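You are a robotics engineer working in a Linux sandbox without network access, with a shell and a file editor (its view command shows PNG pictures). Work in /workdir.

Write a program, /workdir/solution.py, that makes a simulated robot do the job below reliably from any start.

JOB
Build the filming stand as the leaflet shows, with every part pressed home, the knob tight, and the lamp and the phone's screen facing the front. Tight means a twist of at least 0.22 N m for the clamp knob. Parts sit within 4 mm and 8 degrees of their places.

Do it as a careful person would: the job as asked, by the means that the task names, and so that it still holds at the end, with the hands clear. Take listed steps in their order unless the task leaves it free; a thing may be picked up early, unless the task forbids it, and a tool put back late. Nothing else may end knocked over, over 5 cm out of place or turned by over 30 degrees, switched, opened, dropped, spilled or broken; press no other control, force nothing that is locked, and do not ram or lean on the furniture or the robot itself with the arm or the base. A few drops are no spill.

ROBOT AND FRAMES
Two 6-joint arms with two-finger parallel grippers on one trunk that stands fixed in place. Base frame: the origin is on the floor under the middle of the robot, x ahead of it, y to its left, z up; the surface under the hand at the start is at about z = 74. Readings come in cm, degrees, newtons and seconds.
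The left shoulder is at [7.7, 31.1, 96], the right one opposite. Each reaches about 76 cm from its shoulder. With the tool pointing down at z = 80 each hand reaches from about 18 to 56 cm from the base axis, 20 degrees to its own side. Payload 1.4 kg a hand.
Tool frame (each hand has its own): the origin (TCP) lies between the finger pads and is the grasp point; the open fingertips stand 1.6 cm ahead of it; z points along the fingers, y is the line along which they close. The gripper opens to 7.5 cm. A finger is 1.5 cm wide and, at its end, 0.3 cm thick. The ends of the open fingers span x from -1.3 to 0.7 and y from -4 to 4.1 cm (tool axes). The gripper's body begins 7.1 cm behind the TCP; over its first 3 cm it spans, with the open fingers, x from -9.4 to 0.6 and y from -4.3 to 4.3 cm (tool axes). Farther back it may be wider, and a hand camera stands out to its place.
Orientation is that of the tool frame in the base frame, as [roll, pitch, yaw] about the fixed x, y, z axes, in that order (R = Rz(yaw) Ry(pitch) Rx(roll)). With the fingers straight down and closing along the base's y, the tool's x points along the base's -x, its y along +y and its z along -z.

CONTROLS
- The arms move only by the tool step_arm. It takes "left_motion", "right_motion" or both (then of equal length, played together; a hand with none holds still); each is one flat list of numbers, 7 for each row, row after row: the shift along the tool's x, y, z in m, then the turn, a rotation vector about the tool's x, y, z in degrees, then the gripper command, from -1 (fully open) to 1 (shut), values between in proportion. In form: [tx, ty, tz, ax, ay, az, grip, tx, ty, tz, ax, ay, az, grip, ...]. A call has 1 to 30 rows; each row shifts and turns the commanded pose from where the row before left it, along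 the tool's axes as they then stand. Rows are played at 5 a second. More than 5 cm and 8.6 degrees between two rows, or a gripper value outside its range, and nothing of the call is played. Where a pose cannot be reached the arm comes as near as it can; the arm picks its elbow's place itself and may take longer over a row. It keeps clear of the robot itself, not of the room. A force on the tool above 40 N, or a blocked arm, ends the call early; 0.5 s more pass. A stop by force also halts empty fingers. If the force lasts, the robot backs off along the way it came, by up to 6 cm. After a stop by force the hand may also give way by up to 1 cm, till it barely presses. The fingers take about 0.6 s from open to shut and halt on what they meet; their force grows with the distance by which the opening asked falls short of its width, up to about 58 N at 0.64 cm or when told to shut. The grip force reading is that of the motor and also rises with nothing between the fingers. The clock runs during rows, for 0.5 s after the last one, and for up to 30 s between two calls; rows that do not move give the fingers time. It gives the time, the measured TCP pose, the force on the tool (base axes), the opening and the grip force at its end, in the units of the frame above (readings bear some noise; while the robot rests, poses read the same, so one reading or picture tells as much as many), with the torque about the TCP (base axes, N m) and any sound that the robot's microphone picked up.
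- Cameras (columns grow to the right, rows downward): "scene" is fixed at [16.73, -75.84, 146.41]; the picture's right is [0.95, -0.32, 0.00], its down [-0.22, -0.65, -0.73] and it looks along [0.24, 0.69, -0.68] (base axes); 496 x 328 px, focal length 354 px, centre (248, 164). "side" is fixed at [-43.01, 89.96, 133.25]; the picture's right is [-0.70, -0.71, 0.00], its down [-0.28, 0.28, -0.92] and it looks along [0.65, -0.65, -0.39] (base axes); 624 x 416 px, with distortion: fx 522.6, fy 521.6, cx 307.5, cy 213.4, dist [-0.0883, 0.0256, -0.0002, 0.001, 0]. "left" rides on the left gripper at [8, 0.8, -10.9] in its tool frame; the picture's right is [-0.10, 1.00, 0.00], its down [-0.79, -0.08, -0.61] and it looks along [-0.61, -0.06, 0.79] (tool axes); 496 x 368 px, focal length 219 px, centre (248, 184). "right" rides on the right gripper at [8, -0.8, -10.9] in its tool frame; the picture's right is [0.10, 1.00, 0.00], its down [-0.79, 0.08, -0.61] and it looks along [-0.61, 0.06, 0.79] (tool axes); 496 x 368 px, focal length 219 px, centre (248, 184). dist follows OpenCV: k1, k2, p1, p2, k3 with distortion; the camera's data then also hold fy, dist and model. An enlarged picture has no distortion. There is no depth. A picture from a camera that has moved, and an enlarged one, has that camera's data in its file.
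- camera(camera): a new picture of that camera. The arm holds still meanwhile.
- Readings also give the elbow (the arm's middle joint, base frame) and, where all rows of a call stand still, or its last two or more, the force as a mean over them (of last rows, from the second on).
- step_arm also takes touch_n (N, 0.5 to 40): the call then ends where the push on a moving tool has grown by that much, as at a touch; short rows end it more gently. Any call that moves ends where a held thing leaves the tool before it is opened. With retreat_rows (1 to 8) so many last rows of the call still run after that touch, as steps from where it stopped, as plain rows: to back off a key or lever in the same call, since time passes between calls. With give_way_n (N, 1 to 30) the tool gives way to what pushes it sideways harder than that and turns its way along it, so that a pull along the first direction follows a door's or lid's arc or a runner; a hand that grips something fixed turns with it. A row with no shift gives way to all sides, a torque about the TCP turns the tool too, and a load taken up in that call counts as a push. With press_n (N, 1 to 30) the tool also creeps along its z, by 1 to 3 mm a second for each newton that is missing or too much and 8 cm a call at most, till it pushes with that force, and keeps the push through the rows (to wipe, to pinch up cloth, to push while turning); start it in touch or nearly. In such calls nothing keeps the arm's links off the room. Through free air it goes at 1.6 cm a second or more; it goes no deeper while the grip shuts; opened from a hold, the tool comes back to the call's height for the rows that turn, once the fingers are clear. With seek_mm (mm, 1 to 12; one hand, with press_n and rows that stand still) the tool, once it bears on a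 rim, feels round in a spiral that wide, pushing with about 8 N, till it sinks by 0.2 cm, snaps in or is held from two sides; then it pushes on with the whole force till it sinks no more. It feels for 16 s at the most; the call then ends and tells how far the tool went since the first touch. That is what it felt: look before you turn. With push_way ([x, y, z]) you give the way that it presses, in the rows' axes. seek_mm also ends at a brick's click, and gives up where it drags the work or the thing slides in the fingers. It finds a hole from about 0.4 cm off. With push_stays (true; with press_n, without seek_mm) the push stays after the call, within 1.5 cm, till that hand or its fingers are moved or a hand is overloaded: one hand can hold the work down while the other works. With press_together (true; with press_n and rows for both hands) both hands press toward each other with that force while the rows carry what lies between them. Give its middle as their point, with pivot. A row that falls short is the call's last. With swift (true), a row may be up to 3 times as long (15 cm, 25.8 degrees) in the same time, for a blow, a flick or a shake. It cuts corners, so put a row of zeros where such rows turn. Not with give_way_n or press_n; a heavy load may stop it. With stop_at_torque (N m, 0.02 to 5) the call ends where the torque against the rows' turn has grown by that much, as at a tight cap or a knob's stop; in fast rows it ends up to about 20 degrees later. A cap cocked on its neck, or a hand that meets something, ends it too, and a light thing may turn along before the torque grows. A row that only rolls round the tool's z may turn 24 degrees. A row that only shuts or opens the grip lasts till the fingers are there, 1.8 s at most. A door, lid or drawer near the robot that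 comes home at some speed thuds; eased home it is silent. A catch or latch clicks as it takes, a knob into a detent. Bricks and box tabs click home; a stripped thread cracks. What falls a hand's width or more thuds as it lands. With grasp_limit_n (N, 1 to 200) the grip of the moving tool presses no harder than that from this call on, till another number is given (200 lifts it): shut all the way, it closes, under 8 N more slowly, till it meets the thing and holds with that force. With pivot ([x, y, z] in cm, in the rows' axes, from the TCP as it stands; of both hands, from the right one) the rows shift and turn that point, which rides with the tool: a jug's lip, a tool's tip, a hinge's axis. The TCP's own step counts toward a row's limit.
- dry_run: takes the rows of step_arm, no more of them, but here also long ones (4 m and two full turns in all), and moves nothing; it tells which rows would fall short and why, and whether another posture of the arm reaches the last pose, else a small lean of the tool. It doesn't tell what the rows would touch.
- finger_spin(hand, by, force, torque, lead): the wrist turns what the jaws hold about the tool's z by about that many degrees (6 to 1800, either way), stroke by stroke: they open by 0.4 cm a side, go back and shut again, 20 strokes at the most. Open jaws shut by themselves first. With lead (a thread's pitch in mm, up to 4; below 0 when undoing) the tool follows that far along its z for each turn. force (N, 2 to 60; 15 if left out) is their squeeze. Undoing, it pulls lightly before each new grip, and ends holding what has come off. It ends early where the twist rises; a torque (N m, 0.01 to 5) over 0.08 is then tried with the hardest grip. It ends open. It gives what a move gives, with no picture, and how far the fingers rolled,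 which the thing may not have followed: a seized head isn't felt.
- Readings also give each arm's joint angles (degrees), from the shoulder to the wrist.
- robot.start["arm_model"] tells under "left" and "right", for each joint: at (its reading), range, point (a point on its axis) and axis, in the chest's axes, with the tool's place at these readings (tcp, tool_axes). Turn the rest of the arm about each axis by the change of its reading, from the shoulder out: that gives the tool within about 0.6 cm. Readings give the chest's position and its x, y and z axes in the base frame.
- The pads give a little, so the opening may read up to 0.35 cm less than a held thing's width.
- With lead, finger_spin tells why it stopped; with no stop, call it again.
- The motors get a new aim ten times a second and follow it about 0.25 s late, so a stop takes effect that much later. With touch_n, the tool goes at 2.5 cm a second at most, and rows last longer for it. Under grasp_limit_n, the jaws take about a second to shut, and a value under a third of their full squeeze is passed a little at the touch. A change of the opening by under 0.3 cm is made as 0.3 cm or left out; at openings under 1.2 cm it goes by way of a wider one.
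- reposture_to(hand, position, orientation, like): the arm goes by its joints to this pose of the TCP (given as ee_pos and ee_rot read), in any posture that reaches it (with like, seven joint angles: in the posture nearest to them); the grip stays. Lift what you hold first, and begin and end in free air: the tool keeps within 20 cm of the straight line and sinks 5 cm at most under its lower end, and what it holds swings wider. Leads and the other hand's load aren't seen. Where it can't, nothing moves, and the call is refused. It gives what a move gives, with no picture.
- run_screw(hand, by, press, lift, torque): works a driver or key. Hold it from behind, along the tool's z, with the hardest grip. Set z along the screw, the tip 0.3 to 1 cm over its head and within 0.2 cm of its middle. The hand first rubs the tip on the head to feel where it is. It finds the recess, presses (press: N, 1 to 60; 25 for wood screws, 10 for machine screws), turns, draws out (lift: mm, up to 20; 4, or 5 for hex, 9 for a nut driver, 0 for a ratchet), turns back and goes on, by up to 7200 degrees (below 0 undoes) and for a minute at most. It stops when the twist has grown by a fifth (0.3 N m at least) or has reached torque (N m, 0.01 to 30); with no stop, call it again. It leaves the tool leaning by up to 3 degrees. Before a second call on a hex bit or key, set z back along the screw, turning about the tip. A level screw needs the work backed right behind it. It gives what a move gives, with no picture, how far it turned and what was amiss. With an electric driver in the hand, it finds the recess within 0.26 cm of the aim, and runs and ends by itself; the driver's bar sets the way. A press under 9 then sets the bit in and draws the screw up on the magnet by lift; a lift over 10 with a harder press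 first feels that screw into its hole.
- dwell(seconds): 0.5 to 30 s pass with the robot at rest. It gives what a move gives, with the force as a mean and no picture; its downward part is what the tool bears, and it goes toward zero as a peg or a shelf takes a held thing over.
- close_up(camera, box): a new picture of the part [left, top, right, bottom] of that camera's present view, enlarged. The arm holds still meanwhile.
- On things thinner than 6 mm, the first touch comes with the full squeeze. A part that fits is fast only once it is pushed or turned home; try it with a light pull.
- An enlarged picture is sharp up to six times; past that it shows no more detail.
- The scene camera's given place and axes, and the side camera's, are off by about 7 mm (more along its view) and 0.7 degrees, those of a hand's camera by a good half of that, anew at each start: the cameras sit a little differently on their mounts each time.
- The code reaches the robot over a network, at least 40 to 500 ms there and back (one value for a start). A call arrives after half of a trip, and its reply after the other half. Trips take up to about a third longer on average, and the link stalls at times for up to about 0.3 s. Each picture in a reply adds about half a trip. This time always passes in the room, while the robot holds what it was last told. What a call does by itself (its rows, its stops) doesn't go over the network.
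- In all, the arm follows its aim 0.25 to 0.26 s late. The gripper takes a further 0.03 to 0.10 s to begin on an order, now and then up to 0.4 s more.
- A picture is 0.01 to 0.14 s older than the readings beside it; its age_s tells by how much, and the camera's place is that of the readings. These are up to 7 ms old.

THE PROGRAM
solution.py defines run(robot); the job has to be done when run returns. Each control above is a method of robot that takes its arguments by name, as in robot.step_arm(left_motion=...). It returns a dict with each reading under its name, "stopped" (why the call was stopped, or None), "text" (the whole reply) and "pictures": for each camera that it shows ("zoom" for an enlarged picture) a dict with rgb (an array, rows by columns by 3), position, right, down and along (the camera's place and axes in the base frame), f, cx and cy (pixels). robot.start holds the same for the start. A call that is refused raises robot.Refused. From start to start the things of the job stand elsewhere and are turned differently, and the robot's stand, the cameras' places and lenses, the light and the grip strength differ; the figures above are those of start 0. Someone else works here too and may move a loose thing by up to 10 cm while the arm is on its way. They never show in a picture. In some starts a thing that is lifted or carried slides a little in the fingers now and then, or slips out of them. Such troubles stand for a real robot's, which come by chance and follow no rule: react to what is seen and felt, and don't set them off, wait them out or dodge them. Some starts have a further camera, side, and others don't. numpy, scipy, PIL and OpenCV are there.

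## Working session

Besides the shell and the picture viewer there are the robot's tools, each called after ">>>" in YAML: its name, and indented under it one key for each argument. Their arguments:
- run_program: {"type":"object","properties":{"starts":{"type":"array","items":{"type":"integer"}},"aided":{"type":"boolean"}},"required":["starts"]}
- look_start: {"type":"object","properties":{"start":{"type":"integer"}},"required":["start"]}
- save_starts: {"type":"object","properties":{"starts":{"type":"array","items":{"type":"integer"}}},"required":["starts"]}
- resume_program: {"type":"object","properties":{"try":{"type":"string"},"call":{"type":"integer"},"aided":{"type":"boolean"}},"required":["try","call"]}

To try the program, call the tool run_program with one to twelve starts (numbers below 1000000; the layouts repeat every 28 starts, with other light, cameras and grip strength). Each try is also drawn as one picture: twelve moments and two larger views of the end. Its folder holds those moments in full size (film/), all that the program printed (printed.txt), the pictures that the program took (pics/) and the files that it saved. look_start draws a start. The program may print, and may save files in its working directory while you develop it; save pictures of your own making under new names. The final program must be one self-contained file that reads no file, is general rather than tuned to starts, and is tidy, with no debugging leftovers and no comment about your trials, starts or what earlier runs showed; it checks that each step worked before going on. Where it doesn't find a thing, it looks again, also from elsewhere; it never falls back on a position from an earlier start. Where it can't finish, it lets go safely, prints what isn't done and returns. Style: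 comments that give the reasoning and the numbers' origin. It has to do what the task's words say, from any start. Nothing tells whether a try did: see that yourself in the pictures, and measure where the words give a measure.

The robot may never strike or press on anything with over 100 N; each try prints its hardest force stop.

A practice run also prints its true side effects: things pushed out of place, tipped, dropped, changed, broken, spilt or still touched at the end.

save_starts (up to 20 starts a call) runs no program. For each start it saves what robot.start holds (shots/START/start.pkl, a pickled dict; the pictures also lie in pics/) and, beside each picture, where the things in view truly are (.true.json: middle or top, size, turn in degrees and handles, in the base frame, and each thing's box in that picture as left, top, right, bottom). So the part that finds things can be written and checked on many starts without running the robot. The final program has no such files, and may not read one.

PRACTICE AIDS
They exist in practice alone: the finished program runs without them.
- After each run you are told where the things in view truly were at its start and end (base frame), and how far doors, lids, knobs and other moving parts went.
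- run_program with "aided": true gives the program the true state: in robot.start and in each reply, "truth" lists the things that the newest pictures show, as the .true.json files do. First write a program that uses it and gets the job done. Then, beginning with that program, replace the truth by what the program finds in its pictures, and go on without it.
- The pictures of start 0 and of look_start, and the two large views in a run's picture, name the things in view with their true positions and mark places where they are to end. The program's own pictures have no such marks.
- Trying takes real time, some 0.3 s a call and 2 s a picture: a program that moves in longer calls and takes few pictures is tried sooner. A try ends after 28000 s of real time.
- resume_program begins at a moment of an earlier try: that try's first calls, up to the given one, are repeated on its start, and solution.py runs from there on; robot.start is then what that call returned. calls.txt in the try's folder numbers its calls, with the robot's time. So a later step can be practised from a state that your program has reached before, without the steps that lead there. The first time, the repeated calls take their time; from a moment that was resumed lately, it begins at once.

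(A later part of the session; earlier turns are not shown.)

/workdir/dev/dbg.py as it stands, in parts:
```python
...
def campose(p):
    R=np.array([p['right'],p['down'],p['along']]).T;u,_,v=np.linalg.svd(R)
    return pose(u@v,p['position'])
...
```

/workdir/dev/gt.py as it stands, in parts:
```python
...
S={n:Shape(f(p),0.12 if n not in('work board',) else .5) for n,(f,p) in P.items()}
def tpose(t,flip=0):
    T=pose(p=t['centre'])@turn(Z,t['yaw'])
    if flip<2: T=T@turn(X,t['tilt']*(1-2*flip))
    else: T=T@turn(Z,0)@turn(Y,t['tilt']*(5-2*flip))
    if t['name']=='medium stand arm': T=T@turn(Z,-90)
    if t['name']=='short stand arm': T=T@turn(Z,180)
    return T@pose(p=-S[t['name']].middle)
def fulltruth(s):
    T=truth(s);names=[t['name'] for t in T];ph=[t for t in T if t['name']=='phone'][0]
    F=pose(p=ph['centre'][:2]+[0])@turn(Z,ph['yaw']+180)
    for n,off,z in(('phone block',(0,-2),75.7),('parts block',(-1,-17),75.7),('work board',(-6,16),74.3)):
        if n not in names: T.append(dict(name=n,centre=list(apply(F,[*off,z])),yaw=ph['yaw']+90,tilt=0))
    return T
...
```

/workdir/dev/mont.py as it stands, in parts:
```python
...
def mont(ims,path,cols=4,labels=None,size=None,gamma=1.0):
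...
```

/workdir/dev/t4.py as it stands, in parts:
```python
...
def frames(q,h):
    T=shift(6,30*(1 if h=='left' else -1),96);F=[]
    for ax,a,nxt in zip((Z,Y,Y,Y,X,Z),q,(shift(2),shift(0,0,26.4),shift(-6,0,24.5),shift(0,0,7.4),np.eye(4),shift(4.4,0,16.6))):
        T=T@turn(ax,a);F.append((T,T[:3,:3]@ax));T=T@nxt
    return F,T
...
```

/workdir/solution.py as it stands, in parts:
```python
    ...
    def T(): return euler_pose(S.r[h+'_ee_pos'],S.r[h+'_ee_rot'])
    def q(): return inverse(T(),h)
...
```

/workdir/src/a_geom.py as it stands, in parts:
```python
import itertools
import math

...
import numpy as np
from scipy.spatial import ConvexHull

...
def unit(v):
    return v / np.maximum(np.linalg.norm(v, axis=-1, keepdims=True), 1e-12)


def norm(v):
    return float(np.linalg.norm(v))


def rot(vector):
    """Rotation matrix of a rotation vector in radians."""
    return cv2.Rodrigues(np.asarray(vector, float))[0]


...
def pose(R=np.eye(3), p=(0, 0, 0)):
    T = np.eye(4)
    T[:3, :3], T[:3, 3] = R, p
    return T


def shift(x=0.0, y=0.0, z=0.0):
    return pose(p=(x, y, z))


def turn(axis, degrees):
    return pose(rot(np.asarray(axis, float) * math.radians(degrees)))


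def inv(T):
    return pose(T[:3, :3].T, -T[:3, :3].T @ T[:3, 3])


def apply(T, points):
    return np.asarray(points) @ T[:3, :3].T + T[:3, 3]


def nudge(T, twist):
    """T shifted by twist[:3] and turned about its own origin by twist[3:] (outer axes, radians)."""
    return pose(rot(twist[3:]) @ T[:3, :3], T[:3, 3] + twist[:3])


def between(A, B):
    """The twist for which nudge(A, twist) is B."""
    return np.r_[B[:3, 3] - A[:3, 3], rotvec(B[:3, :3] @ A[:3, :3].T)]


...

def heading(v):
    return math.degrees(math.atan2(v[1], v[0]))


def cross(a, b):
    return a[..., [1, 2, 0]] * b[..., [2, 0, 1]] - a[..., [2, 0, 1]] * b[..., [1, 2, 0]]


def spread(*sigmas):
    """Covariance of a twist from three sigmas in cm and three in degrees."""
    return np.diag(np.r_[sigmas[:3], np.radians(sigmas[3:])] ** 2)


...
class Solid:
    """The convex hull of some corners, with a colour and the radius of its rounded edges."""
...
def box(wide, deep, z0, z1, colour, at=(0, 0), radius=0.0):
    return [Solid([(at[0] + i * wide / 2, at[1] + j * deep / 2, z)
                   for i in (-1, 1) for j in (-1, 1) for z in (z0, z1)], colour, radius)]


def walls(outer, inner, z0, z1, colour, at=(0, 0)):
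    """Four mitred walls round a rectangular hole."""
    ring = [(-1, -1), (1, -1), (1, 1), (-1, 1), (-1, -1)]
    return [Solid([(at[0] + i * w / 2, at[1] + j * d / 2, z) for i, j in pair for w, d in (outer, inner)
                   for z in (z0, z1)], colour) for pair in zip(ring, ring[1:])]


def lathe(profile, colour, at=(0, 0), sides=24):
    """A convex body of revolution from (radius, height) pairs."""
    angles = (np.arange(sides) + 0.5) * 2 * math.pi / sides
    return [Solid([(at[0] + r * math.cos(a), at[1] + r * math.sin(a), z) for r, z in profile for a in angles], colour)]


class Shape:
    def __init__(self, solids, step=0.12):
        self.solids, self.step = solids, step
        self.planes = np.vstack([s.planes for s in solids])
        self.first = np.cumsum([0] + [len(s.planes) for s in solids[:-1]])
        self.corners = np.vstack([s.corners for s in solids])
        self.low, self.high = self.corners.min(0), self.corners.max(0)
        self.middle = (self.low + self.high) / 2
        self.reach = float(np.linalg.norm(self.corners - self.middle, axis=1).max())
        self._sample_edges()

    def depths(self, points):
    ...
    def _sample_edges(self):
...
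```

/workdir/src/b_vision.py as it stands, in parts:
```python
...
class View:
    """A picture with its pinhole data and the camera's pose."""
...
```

View /workdir/v/a.png

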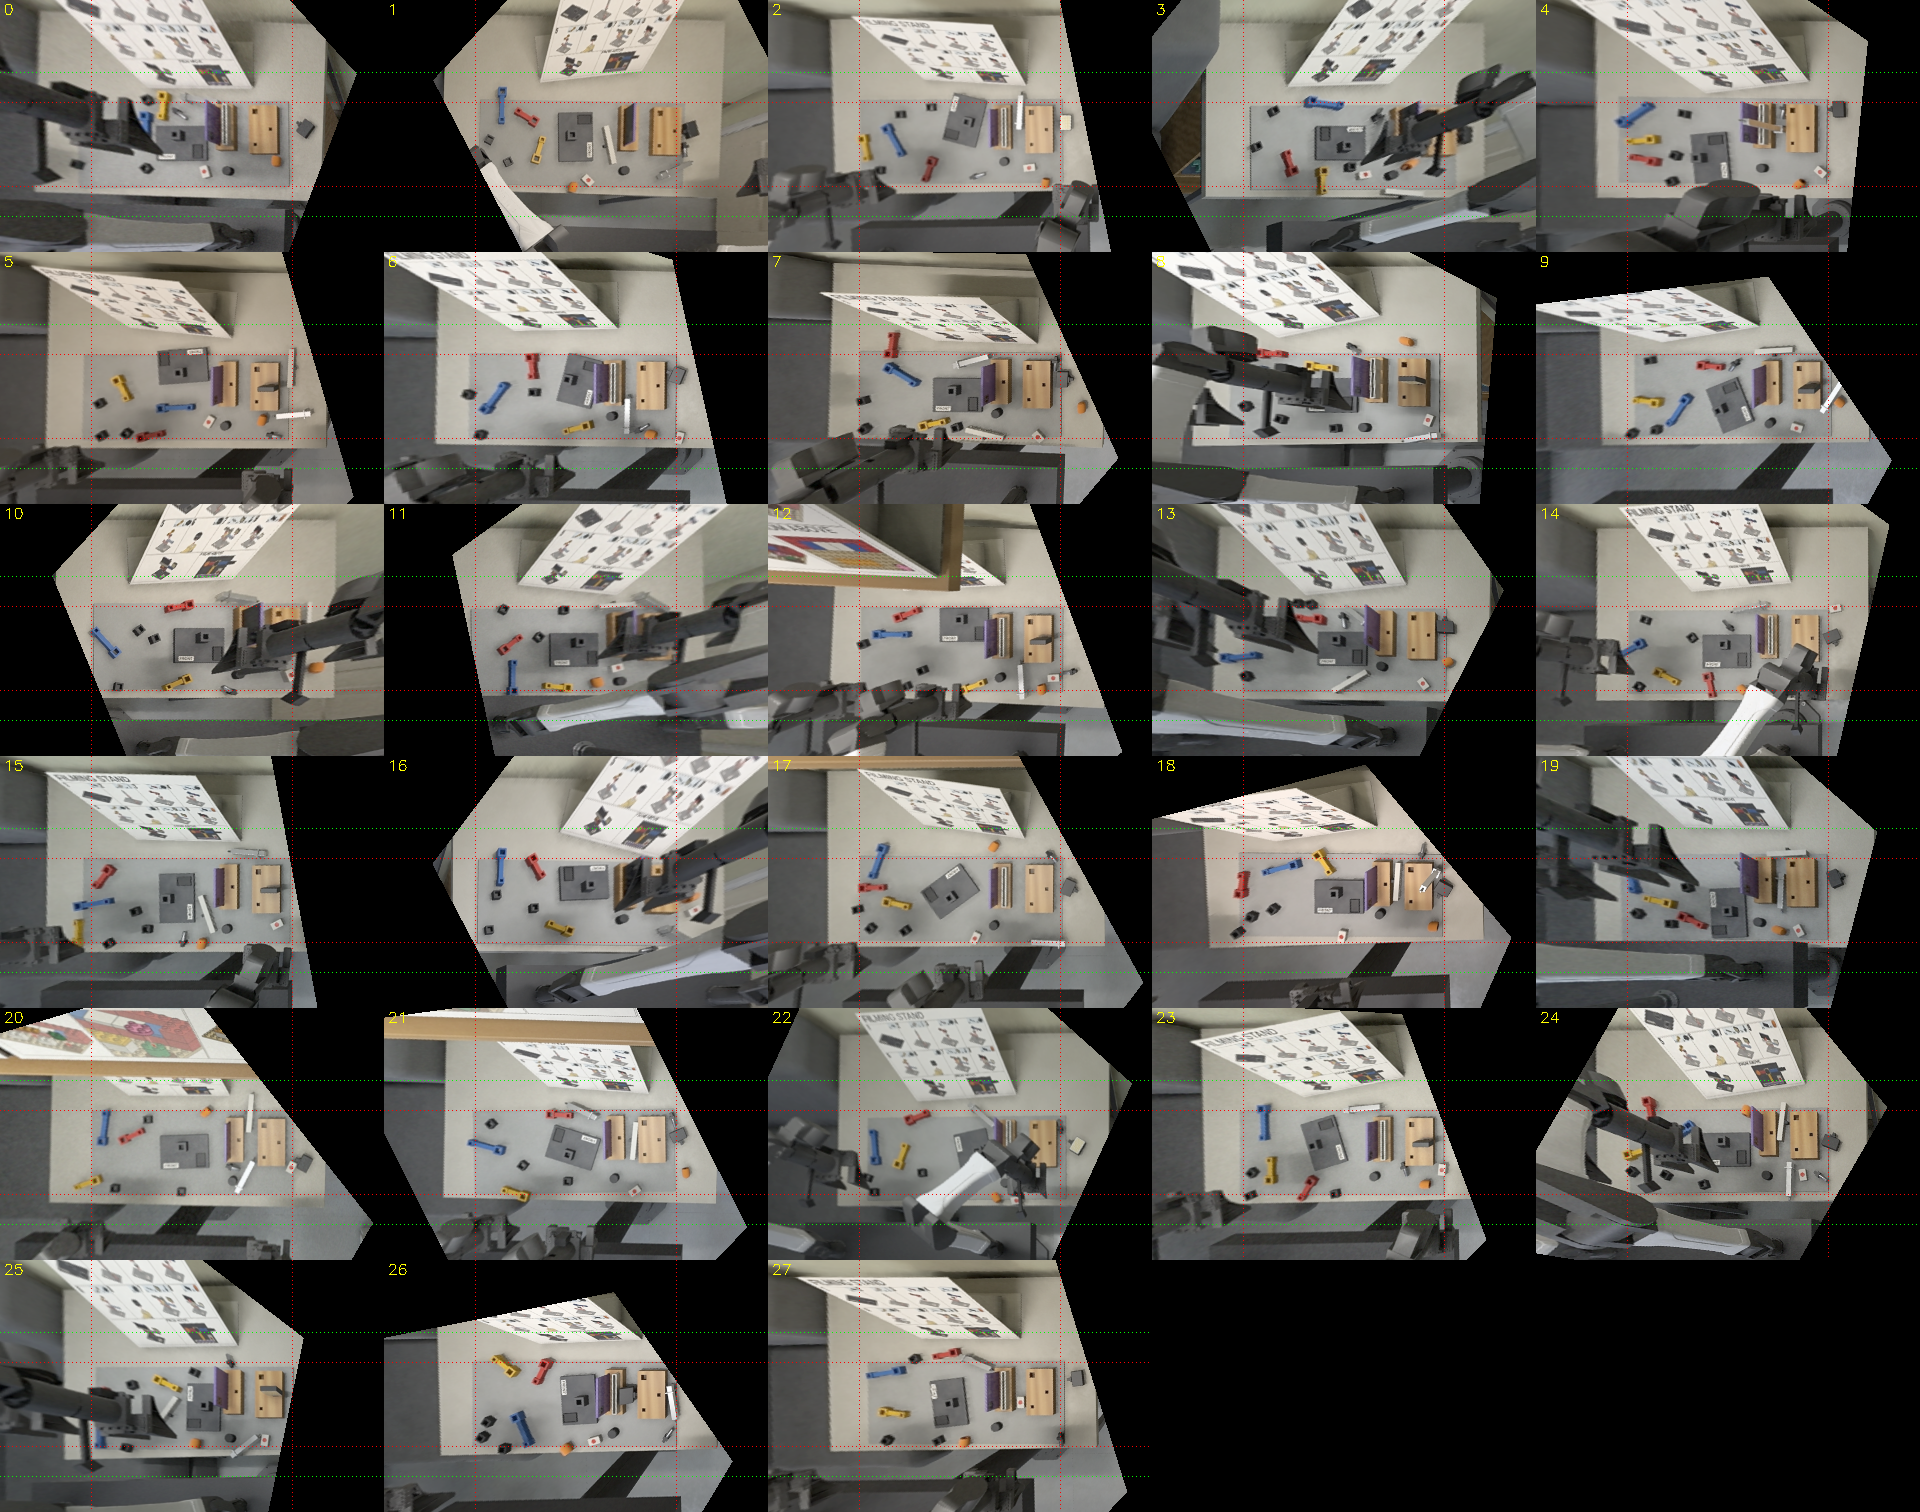

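```bash
cd /workdir; cat > dev/t10.py <<'E'
from fd2 import *
# leaflet size and lean from the scene camera, localised on the known things
lf=lambda p: box(p['w'],0.3,0,p['h'],'white')
ims=[]
for s in (2,5,15,23,18,22):
    st=pickle.load(open(f'shots/{s}/start.pkl','rb'));p=st['pictures']['scene'];T=fulltruth(s)
    items=[(S[t['name']],tpose(t)) for t in T if t['tilt']<2 and t['name']!='video lamp']
    v=View(p,campose(p));piv=shift(45,0,75);f=fit([v],[(a,inv(piv)@b) for a,b in items],piv,spread(1.3,1.3,.8,.7,.7,.7),rounds=4);v=View(p,inv(f.T@inv(piv))@v.camera)
    B=tpose([t for t in T if t['name']=='work board'][0])
    g=cv2.GaussianBlur(p['rgb'].min(2),(3,3),0);m=(g>np.percentile(g,99)*.86).astype(np.uint8);m=cv2.morphologyEx(m,cv2.MORPH_CLOSE,np.ones((5,5)))
    c=max(cv2.findContours(m,0,1)[0],key=cv2.contourArea);h=cv2.convexHull(c);q=cv2.approxPolyDP(h,5,True)[:,0].astype(float)
    im=p['rgb'].copy();cv2.polylines(im,[q.astype(int)],True,(255,0,0));ims.append(cv2.resize(im,(496,330)))
    if len(q)!=4: print(s,len(q));continue
    rays=np.c_[(q-v.centre)/v.f,np.ones(4)]@v.camera[:3,:3].T;e=v.camera[:3,3];G=e+rays*((74.2-e[2])/rays[:,2:]);L=apply(inv(B),G)
    o=np.argsort(L[:,1]);a,b=G[o[:2]];u=unit(b-a);out=[]
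    for k in o[2:]:
        foot=min((a,b),key=lambda f:abs(((f-e)@u)/(rays[k]@u)*rays[k][2]+e[2]-100));t=((foot-e)@u)/(rays[k]@u);d=e+t*rays[k]-foot;out+=[norm(d),math.degrees(math.acos(d[2]/norm(d)))]
    print(s,L[o[:2],:2].ravel(),'width',round(norm(b-a),1),np.array(out))
mont(ims,'v/a.png',3)
E
./py dev/t10.py
```

```text
2 [ 24.35  26.29 -16.23  27.17] width 40.6 [25.29 32.07 27.68 30.08]
5 [ 15.5   26.32 -23.19  29.4 ] width 38.8 [26.97 31.23 28.78 29.54]
15 5
23 6
18 5
22 6
```

View /workdir/v/a.png

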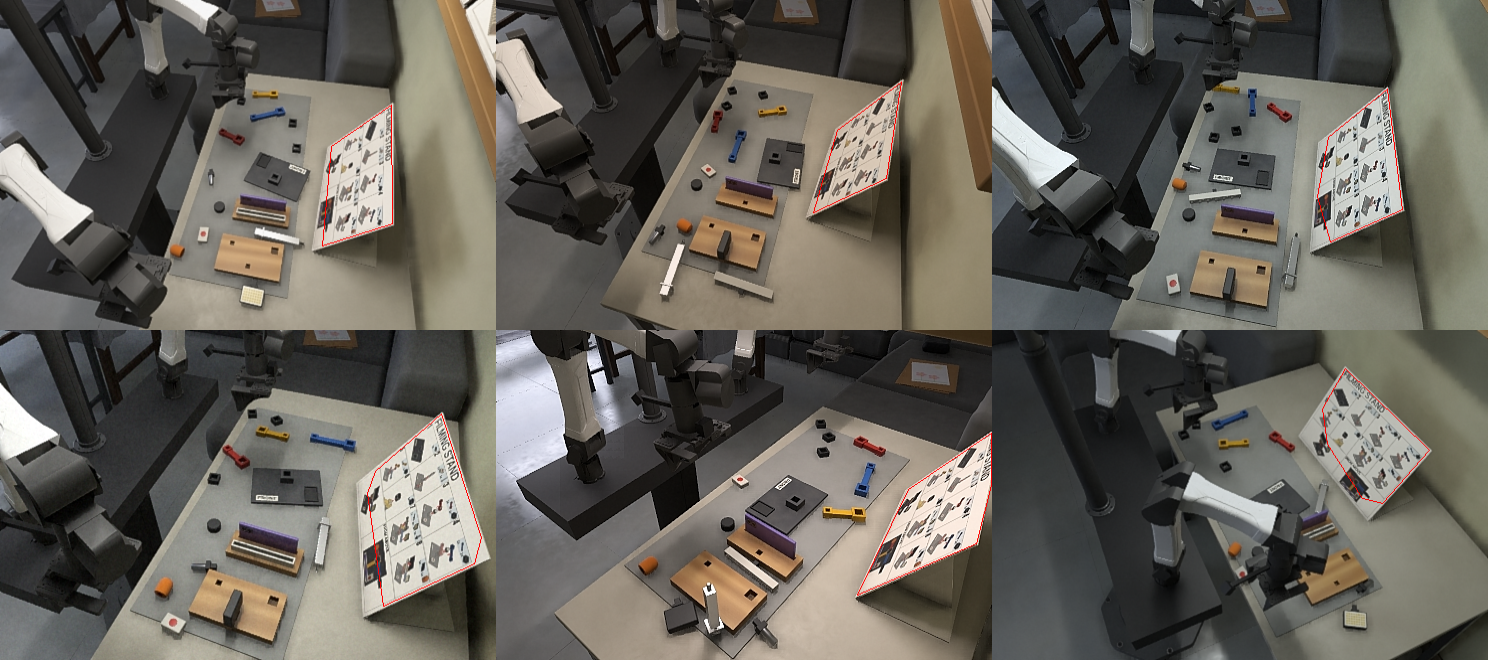

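```bash
cd /workdir
./py - <<'E'
import pickle,collections
c=collections.Counter()
for s in range(28):
    st=pickle.load(open(f'shots/{s}/start.pkl','rb'))
    for k,p in st['pictures'].items(): c[k,'dist' in p,p['rgb'].shape if k in('left','right') else '',round(p['f']/10) if k in('left','right') else '']+=1
print(c)
E
./py - <<'E'
s=open('/workdir/src/a_geom.py').read()
s=s.replace('''def inv(T):
    return pose(T[:3, :3].T, -T[:3, :3].T @ T[:3, 3])


def apply(T, points):
    return np.asarray(points) @ T[:3, :3].T + T[:3, 3]
''','''def inv(T):
    return np.linalg.inv(T)


def apply(T, points):
    """Points moved by one pose, or by each of many."""
    return np.asarray(points) @ np.swapaxes(T[..., :3, :3], -1, -2) + (T[:3, 3] if T.ndim == 2 else T[..., None, :3, 3])
''')
s=s.replace('''def heading(v):''','''def slide(A, B, count):
    """Poses from A to B on a straight line, both ends included."""
    twist = between(A, B)
    return np.array([nudge(A, twist * k / count) for k in range(count + 1)])


def about(point, motion):
    """A motion given round the origin, carried out round another point."""
    return shift(*point) @ motion @ shift(*-np.asarray(point, float))


def swing(a, b):
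    """The shortest turn that takes direction a to direction b."""
    axis = cross(a, b)
    axis = axis if norm(axis) > 1e-6 else cross(a, X if abs(a[0]) < 0.9 else Y)
    return pose(rot(unit(axis) * math.atan2(norm(cross(a, b)), a @ b)))


def lever(arm):
    """Turns a twist about one point into the same twist about a point that much further on."""
    L = np.eye(6)
    L[:3, 3:] = cross(np.eye(3), np.asarray(arm, float)).T
    return L


def heading(v):''')
s=s.replace('''class Shape:
    def __init__(self, solids, step=0.12):''','''def moved(solids, T):
    return [Solid(apply(T, s.corners), s.colour, s.radius) for s in solids]


def surface(solids, spacing):
    """Points on the outside of some solids, their normals and their colours; corners and edges come first."""
    rows = []
    for index, solid in enumerate(solids):
        for corners, normal in solid.triangles:
            n = math.ceil(1.5 * np.linalg.norm(corners - corners[[1, 2, 0]], axis=1).max() / spacing)
            weights = np.array([(i, j, n - i - j) for i in range(n + 1) for j in range(n + 1 - i)]) / n
            points = weights @ corners
            faces = (np.abs(points @ solid.planes[:, :3].T + solid.planes[:, 3]) < 1e-3).sum(1)
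            rows.append(np.c_[points, np.tile(np.r_[normal, index], (len(points), 1)), np.minimum(faces, 3)])
    rows = np.vstack(rows)
    rows = rows[np.argsort(-rows[:, 7], kind="stable")]
    for solid in solids:
        rows = rows[((rows[:, :3] + 0.01 * rows[:, 3:6]) @ solid.planes[:, :3].T + solid.planes[:, 3]).max(1) > 1e-3]
    tree, covered, keep = cKDTree(rows[:, :3]), np.zeros(len(rows), bool), []
    for i in range(len(rows)):
        if not covered[i]:
            keep.append(i)
            covered[tree.query_ball_point(rows[i, :3], 0.75 * spacing)] = True
    return rows[keep, :3], rows[keep, 3:6], np.array([solids[int(i)].colour for i in rows[keep, 6]])


class Shape:
    def __init__(self, solids, step=0.12):
        """step: the spacing of the edge points, or None for a shape that only hides or blocks."""''')
s=s.replace("        self._sample_edges()\n","        if step:\n            self._sample_edges()\n")
s=s.replace("import ConvexHull","import ConvexHull, cKDTree").replace("import itertools\n","import functools\nimport itertools\n")
open('/workdir/src/a_geom.py','w').write(s)
E
cat > src/d_parts.py <<'E'
from c_kinematics import *

# --------------------------------------------------------------------------------------
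# The kit. Sizes are measured from enlarged pictures, to about 0.2 mm. Each thing's frame has
# its origin in the middle of its underside, z up as it sits in the stand, the front at -y.
# --------------------------------------------------------------------------------------
TABLE, BOARD = 74.0, 74.6  # heights of the table top and of the work board on it
PAD = 0.7                  # the middle of a grip lies this far ahead of the TCP, 0.9 cm from the fingertips


class Kind:
    """A sort of thing: its look, a plainer body for clearance, and how it can rest and be held.

    turns: its symmetry about z. rests: the directions of its own that can point down, of which
    the first few (steady) are safe to put it down on. grips: (middle, closing axis, width, cost).
    """

    def __init__(self, name, solids, body=None, turns=1, rests=(-Z,), steady=1, grips=(), mass=0.03, squeeze=200):
        self.name, self.turns, self.grips, self.mass, self.squeeze = name, turns, grips, mass, squeeze
        size = np.ptp(np.vstack([s.corners for s in solids]), axis=0).max()
        self.shape, self.body = Shape(solids, 0.12 if size < 30 else 0.5), Shape(body or solids, None)
        self.symmetries = np.array([turn(Z, 360 * k / turns) for k in range(turns)])
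        self.rests = [swing(unit(np.array(down, float)), -Z) for down in rests]
        self.rests = [shift(*-apply(R, self.shape.middle)[:2], -apply(R, self.shape.corners)[:, 2].min()) @ R
                      for R in self.rests]
        self.steady = self.rests[:steady]

    @functools.cached_property
    def probes(self):
        return surface(self.body.solids, max(0.6, self.body.reach / 9))[0]


def both_ways(middle, width, cost=0.0):
    return [(middle, X, width, cost), (middle, Y, width, cost)]


def all_round(height, width):
    return [((0, 0, height), turn(Z, angle)[:3, 0], width, 0.0) for angle in range(0, 180, 15)]


def stand_arm(name, length, colour):
    bar = box(length - 2.89, 1.76, 0, 1.57, colour, ((length + 0.51) / 2, 0))
    return Kind(name, walls((3.39, 3.39), (2.11, 2.11), 0, 2, colour) + bar
                + walls((2.38, 2.38), (1.29, 1.29), 0, 1.99, colour, (length, 0)),
                box(3.4, 3.4, 0, 2, colour) + bar + box(2.4, 2.4, 0, 2, colour, (length, 0)),
                rests=[-Z, Z, (0.5 / length, 1, 0), (0.5 / length, -1, 0)], steady=4,
                grips=[((0, 0, 1.1), Y, 3.4, 0), ((3.9, 0, 1.0), Y, 1.76, 1.5), ((3.9, 0, 0.8), Z, 1.57, 3)])


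def holed(wide, deep, holes):
    """A wooden block with the mouths of its holes (x, y, width, depth) drawn on top."""
    return box(wide, deep, 0, 2.2, "wood") + [box(w, d, 2.2, 2.21, "hole", (x, y))[0] for x, y, w, d in holes]


PEG = box(1.19, 1.19, 0, 1.4, "black", radius=0.05)
SOCKET, FRAME = (0, 2.5), (6.8, -3.4)

BASE = Kind("base", box(20, 14, 0, 1.2, "dark", radius=0.2) + walls((3.78, 3.78), (2.1, 2.1), 1.2, 3.4, "dark", SOCKET)
            + walls((3.8, 5.6), (3.2, 5.0), 1.2, 1.79, "dark", FRAME) + box(6.05, 1.82, 1.2, 1.22, "white", (-5.49, -5.4)),
            box(20, 14, 0, 1.2, "dark") + box(3.8, 3.8, 1.2, 3.4, "dark", SOCKET) + box(3.8, 5.6, 1.2, 1.8, "dark", FRAME),
            grips=both_ways((*SOCKET, 2.4), 3.8), mass=0.6)
REMOTE = Kind("shutter remote", box(3.0, 4.8, 0, 1.56, "white", radius=0.28) + lathe([(0.91, 1.56), (0.91, 1.6)], "red"),
              box(3.0, 4.8, 0, 1.6, "white"), turns=2, rests=[-Z, X, Z], steady=2,
              grips=[((0, 0, 1.1), X, 3.0, 0), ((0, 0, 1.1), Y, 4.8, 0.5)])
COLUMN = Kind("column", box(1.95, 1.95, 0, 2.2, "metal") + box(3.17, 3.17, 2.2, 2.56, "metal")
              + box(1.95, 1.95, 2.56, 13.78, "metal") + lathe([(0.4, 13.78), (0.4, 15.6)], "metal", sides=12),
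              box(2, 2, 0, 13.8, "metal") + box(3.2, 3.2, 2.2, 2.6, "metal") + box(0.9, 0.9, 13.8, 15.6, "metal"),
              turns=4, rests=[(1, 0, 0.054), -Z], mass=0.15,
              grips=[g for z, cost in ((6, 0.3), (8, 0), (10, 0.2), (12.4, 0.6)) for g in both_ways((0, 0, z), 2.0, cost)])
SLEEVE = Kind("sleeve", walls((3.17, 3.17), (2.11, 2.11), 0, 1.8, "black"), box(3.2, 3.2, 0, 1.8, "black"),
              turns=4, rests=[-Z, X], grips=both_ways((0, 0, 1.1), 3.2))
SHORT_ARM, LONG_ARM = stand_arm("short arm", 7.5, "red"), stand_arm("long arm", 11.5, "blue")
MEDIUM_ARM = stand_arm("medium arm", 8.0, "yellow")
KNOB = Kind("clamp knob", lathe([(1.82, 0), (1.82, 1.76), (1.62, 2.0)], "black"),
            lathe([(1.87, 0), (1.87, 2.0)], "black", sides=12), turns=24, rests=[-Z, X, Z], steady=2, grips=all_round(1.2, 3.6))
CRADLE = Kind("cradle", PEG + box(15.6, 1.78, 1.4, 1.73, "light") + walls((15.6, 1.78), (15.0, 1.01), 1.73, 3.39, "light"),
              PEG + box(15.6, 1.8, 1.4, 3.4, "light"), turns=2, rests=[Y, Z], mass=0.05,
              grips=[((x, 0, 2.6), Y, 1.8, abs(x) / 4) for x in (0, -2.5, 2.5)]
              + [((x, 0.0, 2.4), Z, 2.0, abs(x) / 4) for x in (-2.6, 2.6, -3.6, 3.6)])
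LAMP = Kind("lamp", PEG + box(2.18, 2.18, 1.4, 2.0, "black", radius=0.08) + box(6.4, 1.94, 2.0, 6.6, "black", radius=0.3)
            + box(5.8, 0.04, 2.28, 6.29, "led", (0, -0.99)),
            PEG + box(2.2, 2.2, 1.4, 2.0, "black") + box(6.4, 2.0, 2.0, 6.6, "black"),
            rests=[(0, 1, 0.02), (0, -1, 0.02), X, -X, Z], steady=2, mass=0.08,
            grips=[((0, 0, 4.6), Y, 2.0, 0), ((0, 0, 5.5), Y, 2.0, 0.2), ((0, 0, 4.3), X, 6.4, 0.6), ((0, 0, 5.2), X, 6.4, 0.7)])
MICROPHONE = Kind("microphone", PEG + box(2.2, 2.2, 1.4, 2.59, "black", radius=0.08)
                  + lathe([(0.8, 2.59), (0.8, 5.95), (0.65, 6.1)], "metal"),
                  PEG + box(2.2, 2.2, 1.4, 2.6, "black") + lathe([(0.85, 2.6), (0.85, 6.1)], "metal", sides=8),
                  turns=4, rests=[(1, 0, 0.088)], grips=both_ways((0, 0, 2.3), 2.2) + both_ways((0, 0, 4.3), 1.6, 0.5))
PHONE = Kind("phone", box(14.8, 0.88, 0, 7.1, "purple", radius=0.35), rests=[Y, -Y], steady=0, mass=0.19,
             grips=[((0, 0, 5.2), Y, 0.9, 0), ((0, 0, 4.0), Y, 0.9, 0.2), ((0, 0, 3.55), Z, 7.1, 4)])
WINDSCREEN = Kind("windscreen", lathe([(1.48, 0), (1.645, 0.6), (1.645, 2.8), (1.31, 3.59), (0.59, 4.0)], "orange"),
                  lathe([(1.62, 0), (1.62, 3.2), (1.0, 4.0)], "orange", sides=12), turns=24, rests=[-Z, X],
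                  grips=all_round(2.0, 3.1), mass=0.005, squeeze=12)
PHONE_BLOCK = Kind("phone block", holed(7, 18, [(-2, 0, 1.06, 15.2), (1.8, 0, 1.36, 1.36)]), box(7, 18, 0, 2.2, "wood"))
PARTS_BLOCK = Kind("parts block", holed(11, 19, [(-3, 7, 2.16, 2.16), (3, 0, 1.36, 1.36), (-3, -6, 1.36, 1.36)]),
                   box(11, 19, 0, 2.2, "wood"))
WORK_BOARD = Kind("work board", box(84, 35, 0, 0.6, "mat"), turns=2)


# --------------------------------------------------------------------------------------
# The hand, in the tool frame, from the description and from pictures of it.
# --------------------------------------------------------------------------------------
def finger(side, opening, tip=1.33, grow=0.0):
    """Two wedges; the tips close a little ahead of the roots."""
    rings = [[(x, side * y, z) for x, y in ((front + grow, inner), (back - grow, inner),
                                             (front + grow, opening / 2 + thick + grow),
                                             (back - grow, opening / 2 + 0.8 * thick + grow))]
             for z, front, back, thick in ((tip, 0.62, -0.5, 0.29), (-1.2, 0.6, -2.9, 0.76), (-5.6, 0.8, -6.6, 2.39))
             for inner in [opening / 2 - 0.035 + 0.05 * (1.33 - z) - grow / 2]]
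    return [Solid(rings[0] + rings[1], "black"), Solid(rings[1] + rings[2], "black")]


PALM = (box(10.2, 8.8, -9.5, -7.1, "black", (-4.4, 0)) + lathe([(3.2, -19), (3.2, -9.5)], "black", (-4.4, 0), 8)
        + box(9.6, 2.4, -13.0, -11.6, "black", (3.3, 0)) + box(3.6, 4.6, -14.2, -10.4, "black", (9.3, 0)))


@functools.lru_cache(None)
def hand_outline(opening, camera):
    """What the hand hides; its own camera is left out when that camera is the one that looks."""
    roots = box(9.3, opening + 4.9, -7.1, -5.6, "black", (-3.85, 0))
    return Shape(finger(1, opening, 1.42, 0.09) + finger(-1, opening, 1.42, 0.09) + roots + PALM[:4 if camera else 2], None)


def hand_probes():
    """Small balls (x, y, z, radius, side) that cover the shut hand; side says which way a ball goes on opening."""
    tip, wedge = finger(1, 0, 1.6, 0.04)
    root = box(9.3, 2.2, -7.1, -5.6, "black", (-3.85, 1.3))
    rows = [np.c_[points * (1, side, 1), np.full(len(points), radius), np.full(len(points), side)]
            for solids, spacing, radius in (([tip], 0.7, 0.0), ([wedge] + root, 1.6, 0.3))
            for points in [surface(solids, spacing)[0]] for side in (1, -1)]
    palm = surface(PALM, 1.9)[0]
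    return np.vstack(rows + [np.c_[palm, np.full(len(palm), 0.5), np.zeros(len(palm))]])


HAND = hand_probes()
# Larger balls (link, centre, radius) for the whole arm; link 6 is the tool.
ARM_BALLS = ([(1, (0, 0, z), 5.0) for z in (2, 9, 16, 24)] + [(2, (-5.5, 0, z), 4.8) for z in (3, 10, 17, 24)]
             + [(3, (0, 0, 6), 4.8), (3, (-4, 0, 7), 4.0)]
             + [(6, centre, radius) for centre, radius in (((-4.4, 0, -15), 4.0), ((-6, 0, -7), 6.0), ((-2, 0, -7), 6.0),
                                                           ((-1, 0, -1.5), 4.2), ((3, 0, -12.3), 2.0), ((9.3, 0, -12.3), 2.8))])
BALL_RADII = np.array([radius for _, _, radius in ARM_BALLS])
LINK_BALLS = sum(link < 6 for link, _, _ in ARM_BALLS)


def arm_balls(frames):
    return np.stack([frames[..., link, :3, :3] @ np.array(centre, float) + frames[..., link, :3, 3]
                     for link, centre, _ in ARM_BALLS], -2)


# The beam that carries the arms, and the pole on it.
TRUNK = Shape(box(26, 80, 80, 90.5, "black") + box(8, 8, 90, 170, "black"), None)
E
time ./py -c "
from d_parts import *
print(HAND.shape,[(k.name,len(k.probes)) for k in (BASE,COLUMN,KNOB,PHONE,LONG_ARM,LAMP)]); print(lever([1,2,3])@[0,0,0,0,0,1], COLUMN.rests[0].round(2))"
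```

```text
Counter({('scene', False, '', ''): 28, ('right', False, (368, 496, 3), 22): 28, ('left', False, (368, 496, 3), 22): 28, ('side', True, '', ''): 28})
(367, 5) [('base', 399), ('column', 235), ('clamp knob', 142), ('phone', 349), ('long arm', 225), ('lamp', 367)]
[-2.  1.  0.  0.  0.  1.] [[-0.05  0.    1.   -7.79]
 [ 0.    1.    0.    0.  ]
 [-1.    0.   -0.05  1.72]
 [ 0.    0.    0.    1.  ]]
real	0m0.596s
user	0m0.544s
sys	0m0.048s
```

```bash
cd /workdir; ls; ls src dev; wc -l src/*.py dev/*.py
```

```text
dev
pics
py
runs
shots
solution.py
src
start0
tl.py
v
dev:
__pycache__
dbg.py
dimfit.py
fd2.py
fitdims.py
gt.py
k0.py
loc.pkl
loc8.pkl
loc8b.pkl
mont.py
parts0.py
t1.py
t10.py
t2.py
t3.py
t4.py
t5.py
t6.py
t7.py
t8.py
t9.py

src:
__pycache__
a_geom.py
b_vision.py
c_kinematics.py
d_parts.py
  254 src/a_geom.py
  189 src/b_vision.py
   81 src/c_kinematics.py
  151 src/d_parts.py
   18 dev/dbg.py
   46 dev/dimfit.py
   33 dev/fd2.py
   31 dev/fitdims.py
   31 dev/gt.py
   86 dev/k0.py
   12 dev/mont.py
   30 dev/parts0.py
    7 dev/t1.py
   19 dev/t10.py
   22 dev/t2.py
   21 dev/t3.py
   54 dev/t4.py
   26 dev/t5.py
   16 dev/t6.py
   20 dev/t7.py
   16 dev/t8.py
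   12 dev/t9.py
 1175 total
```

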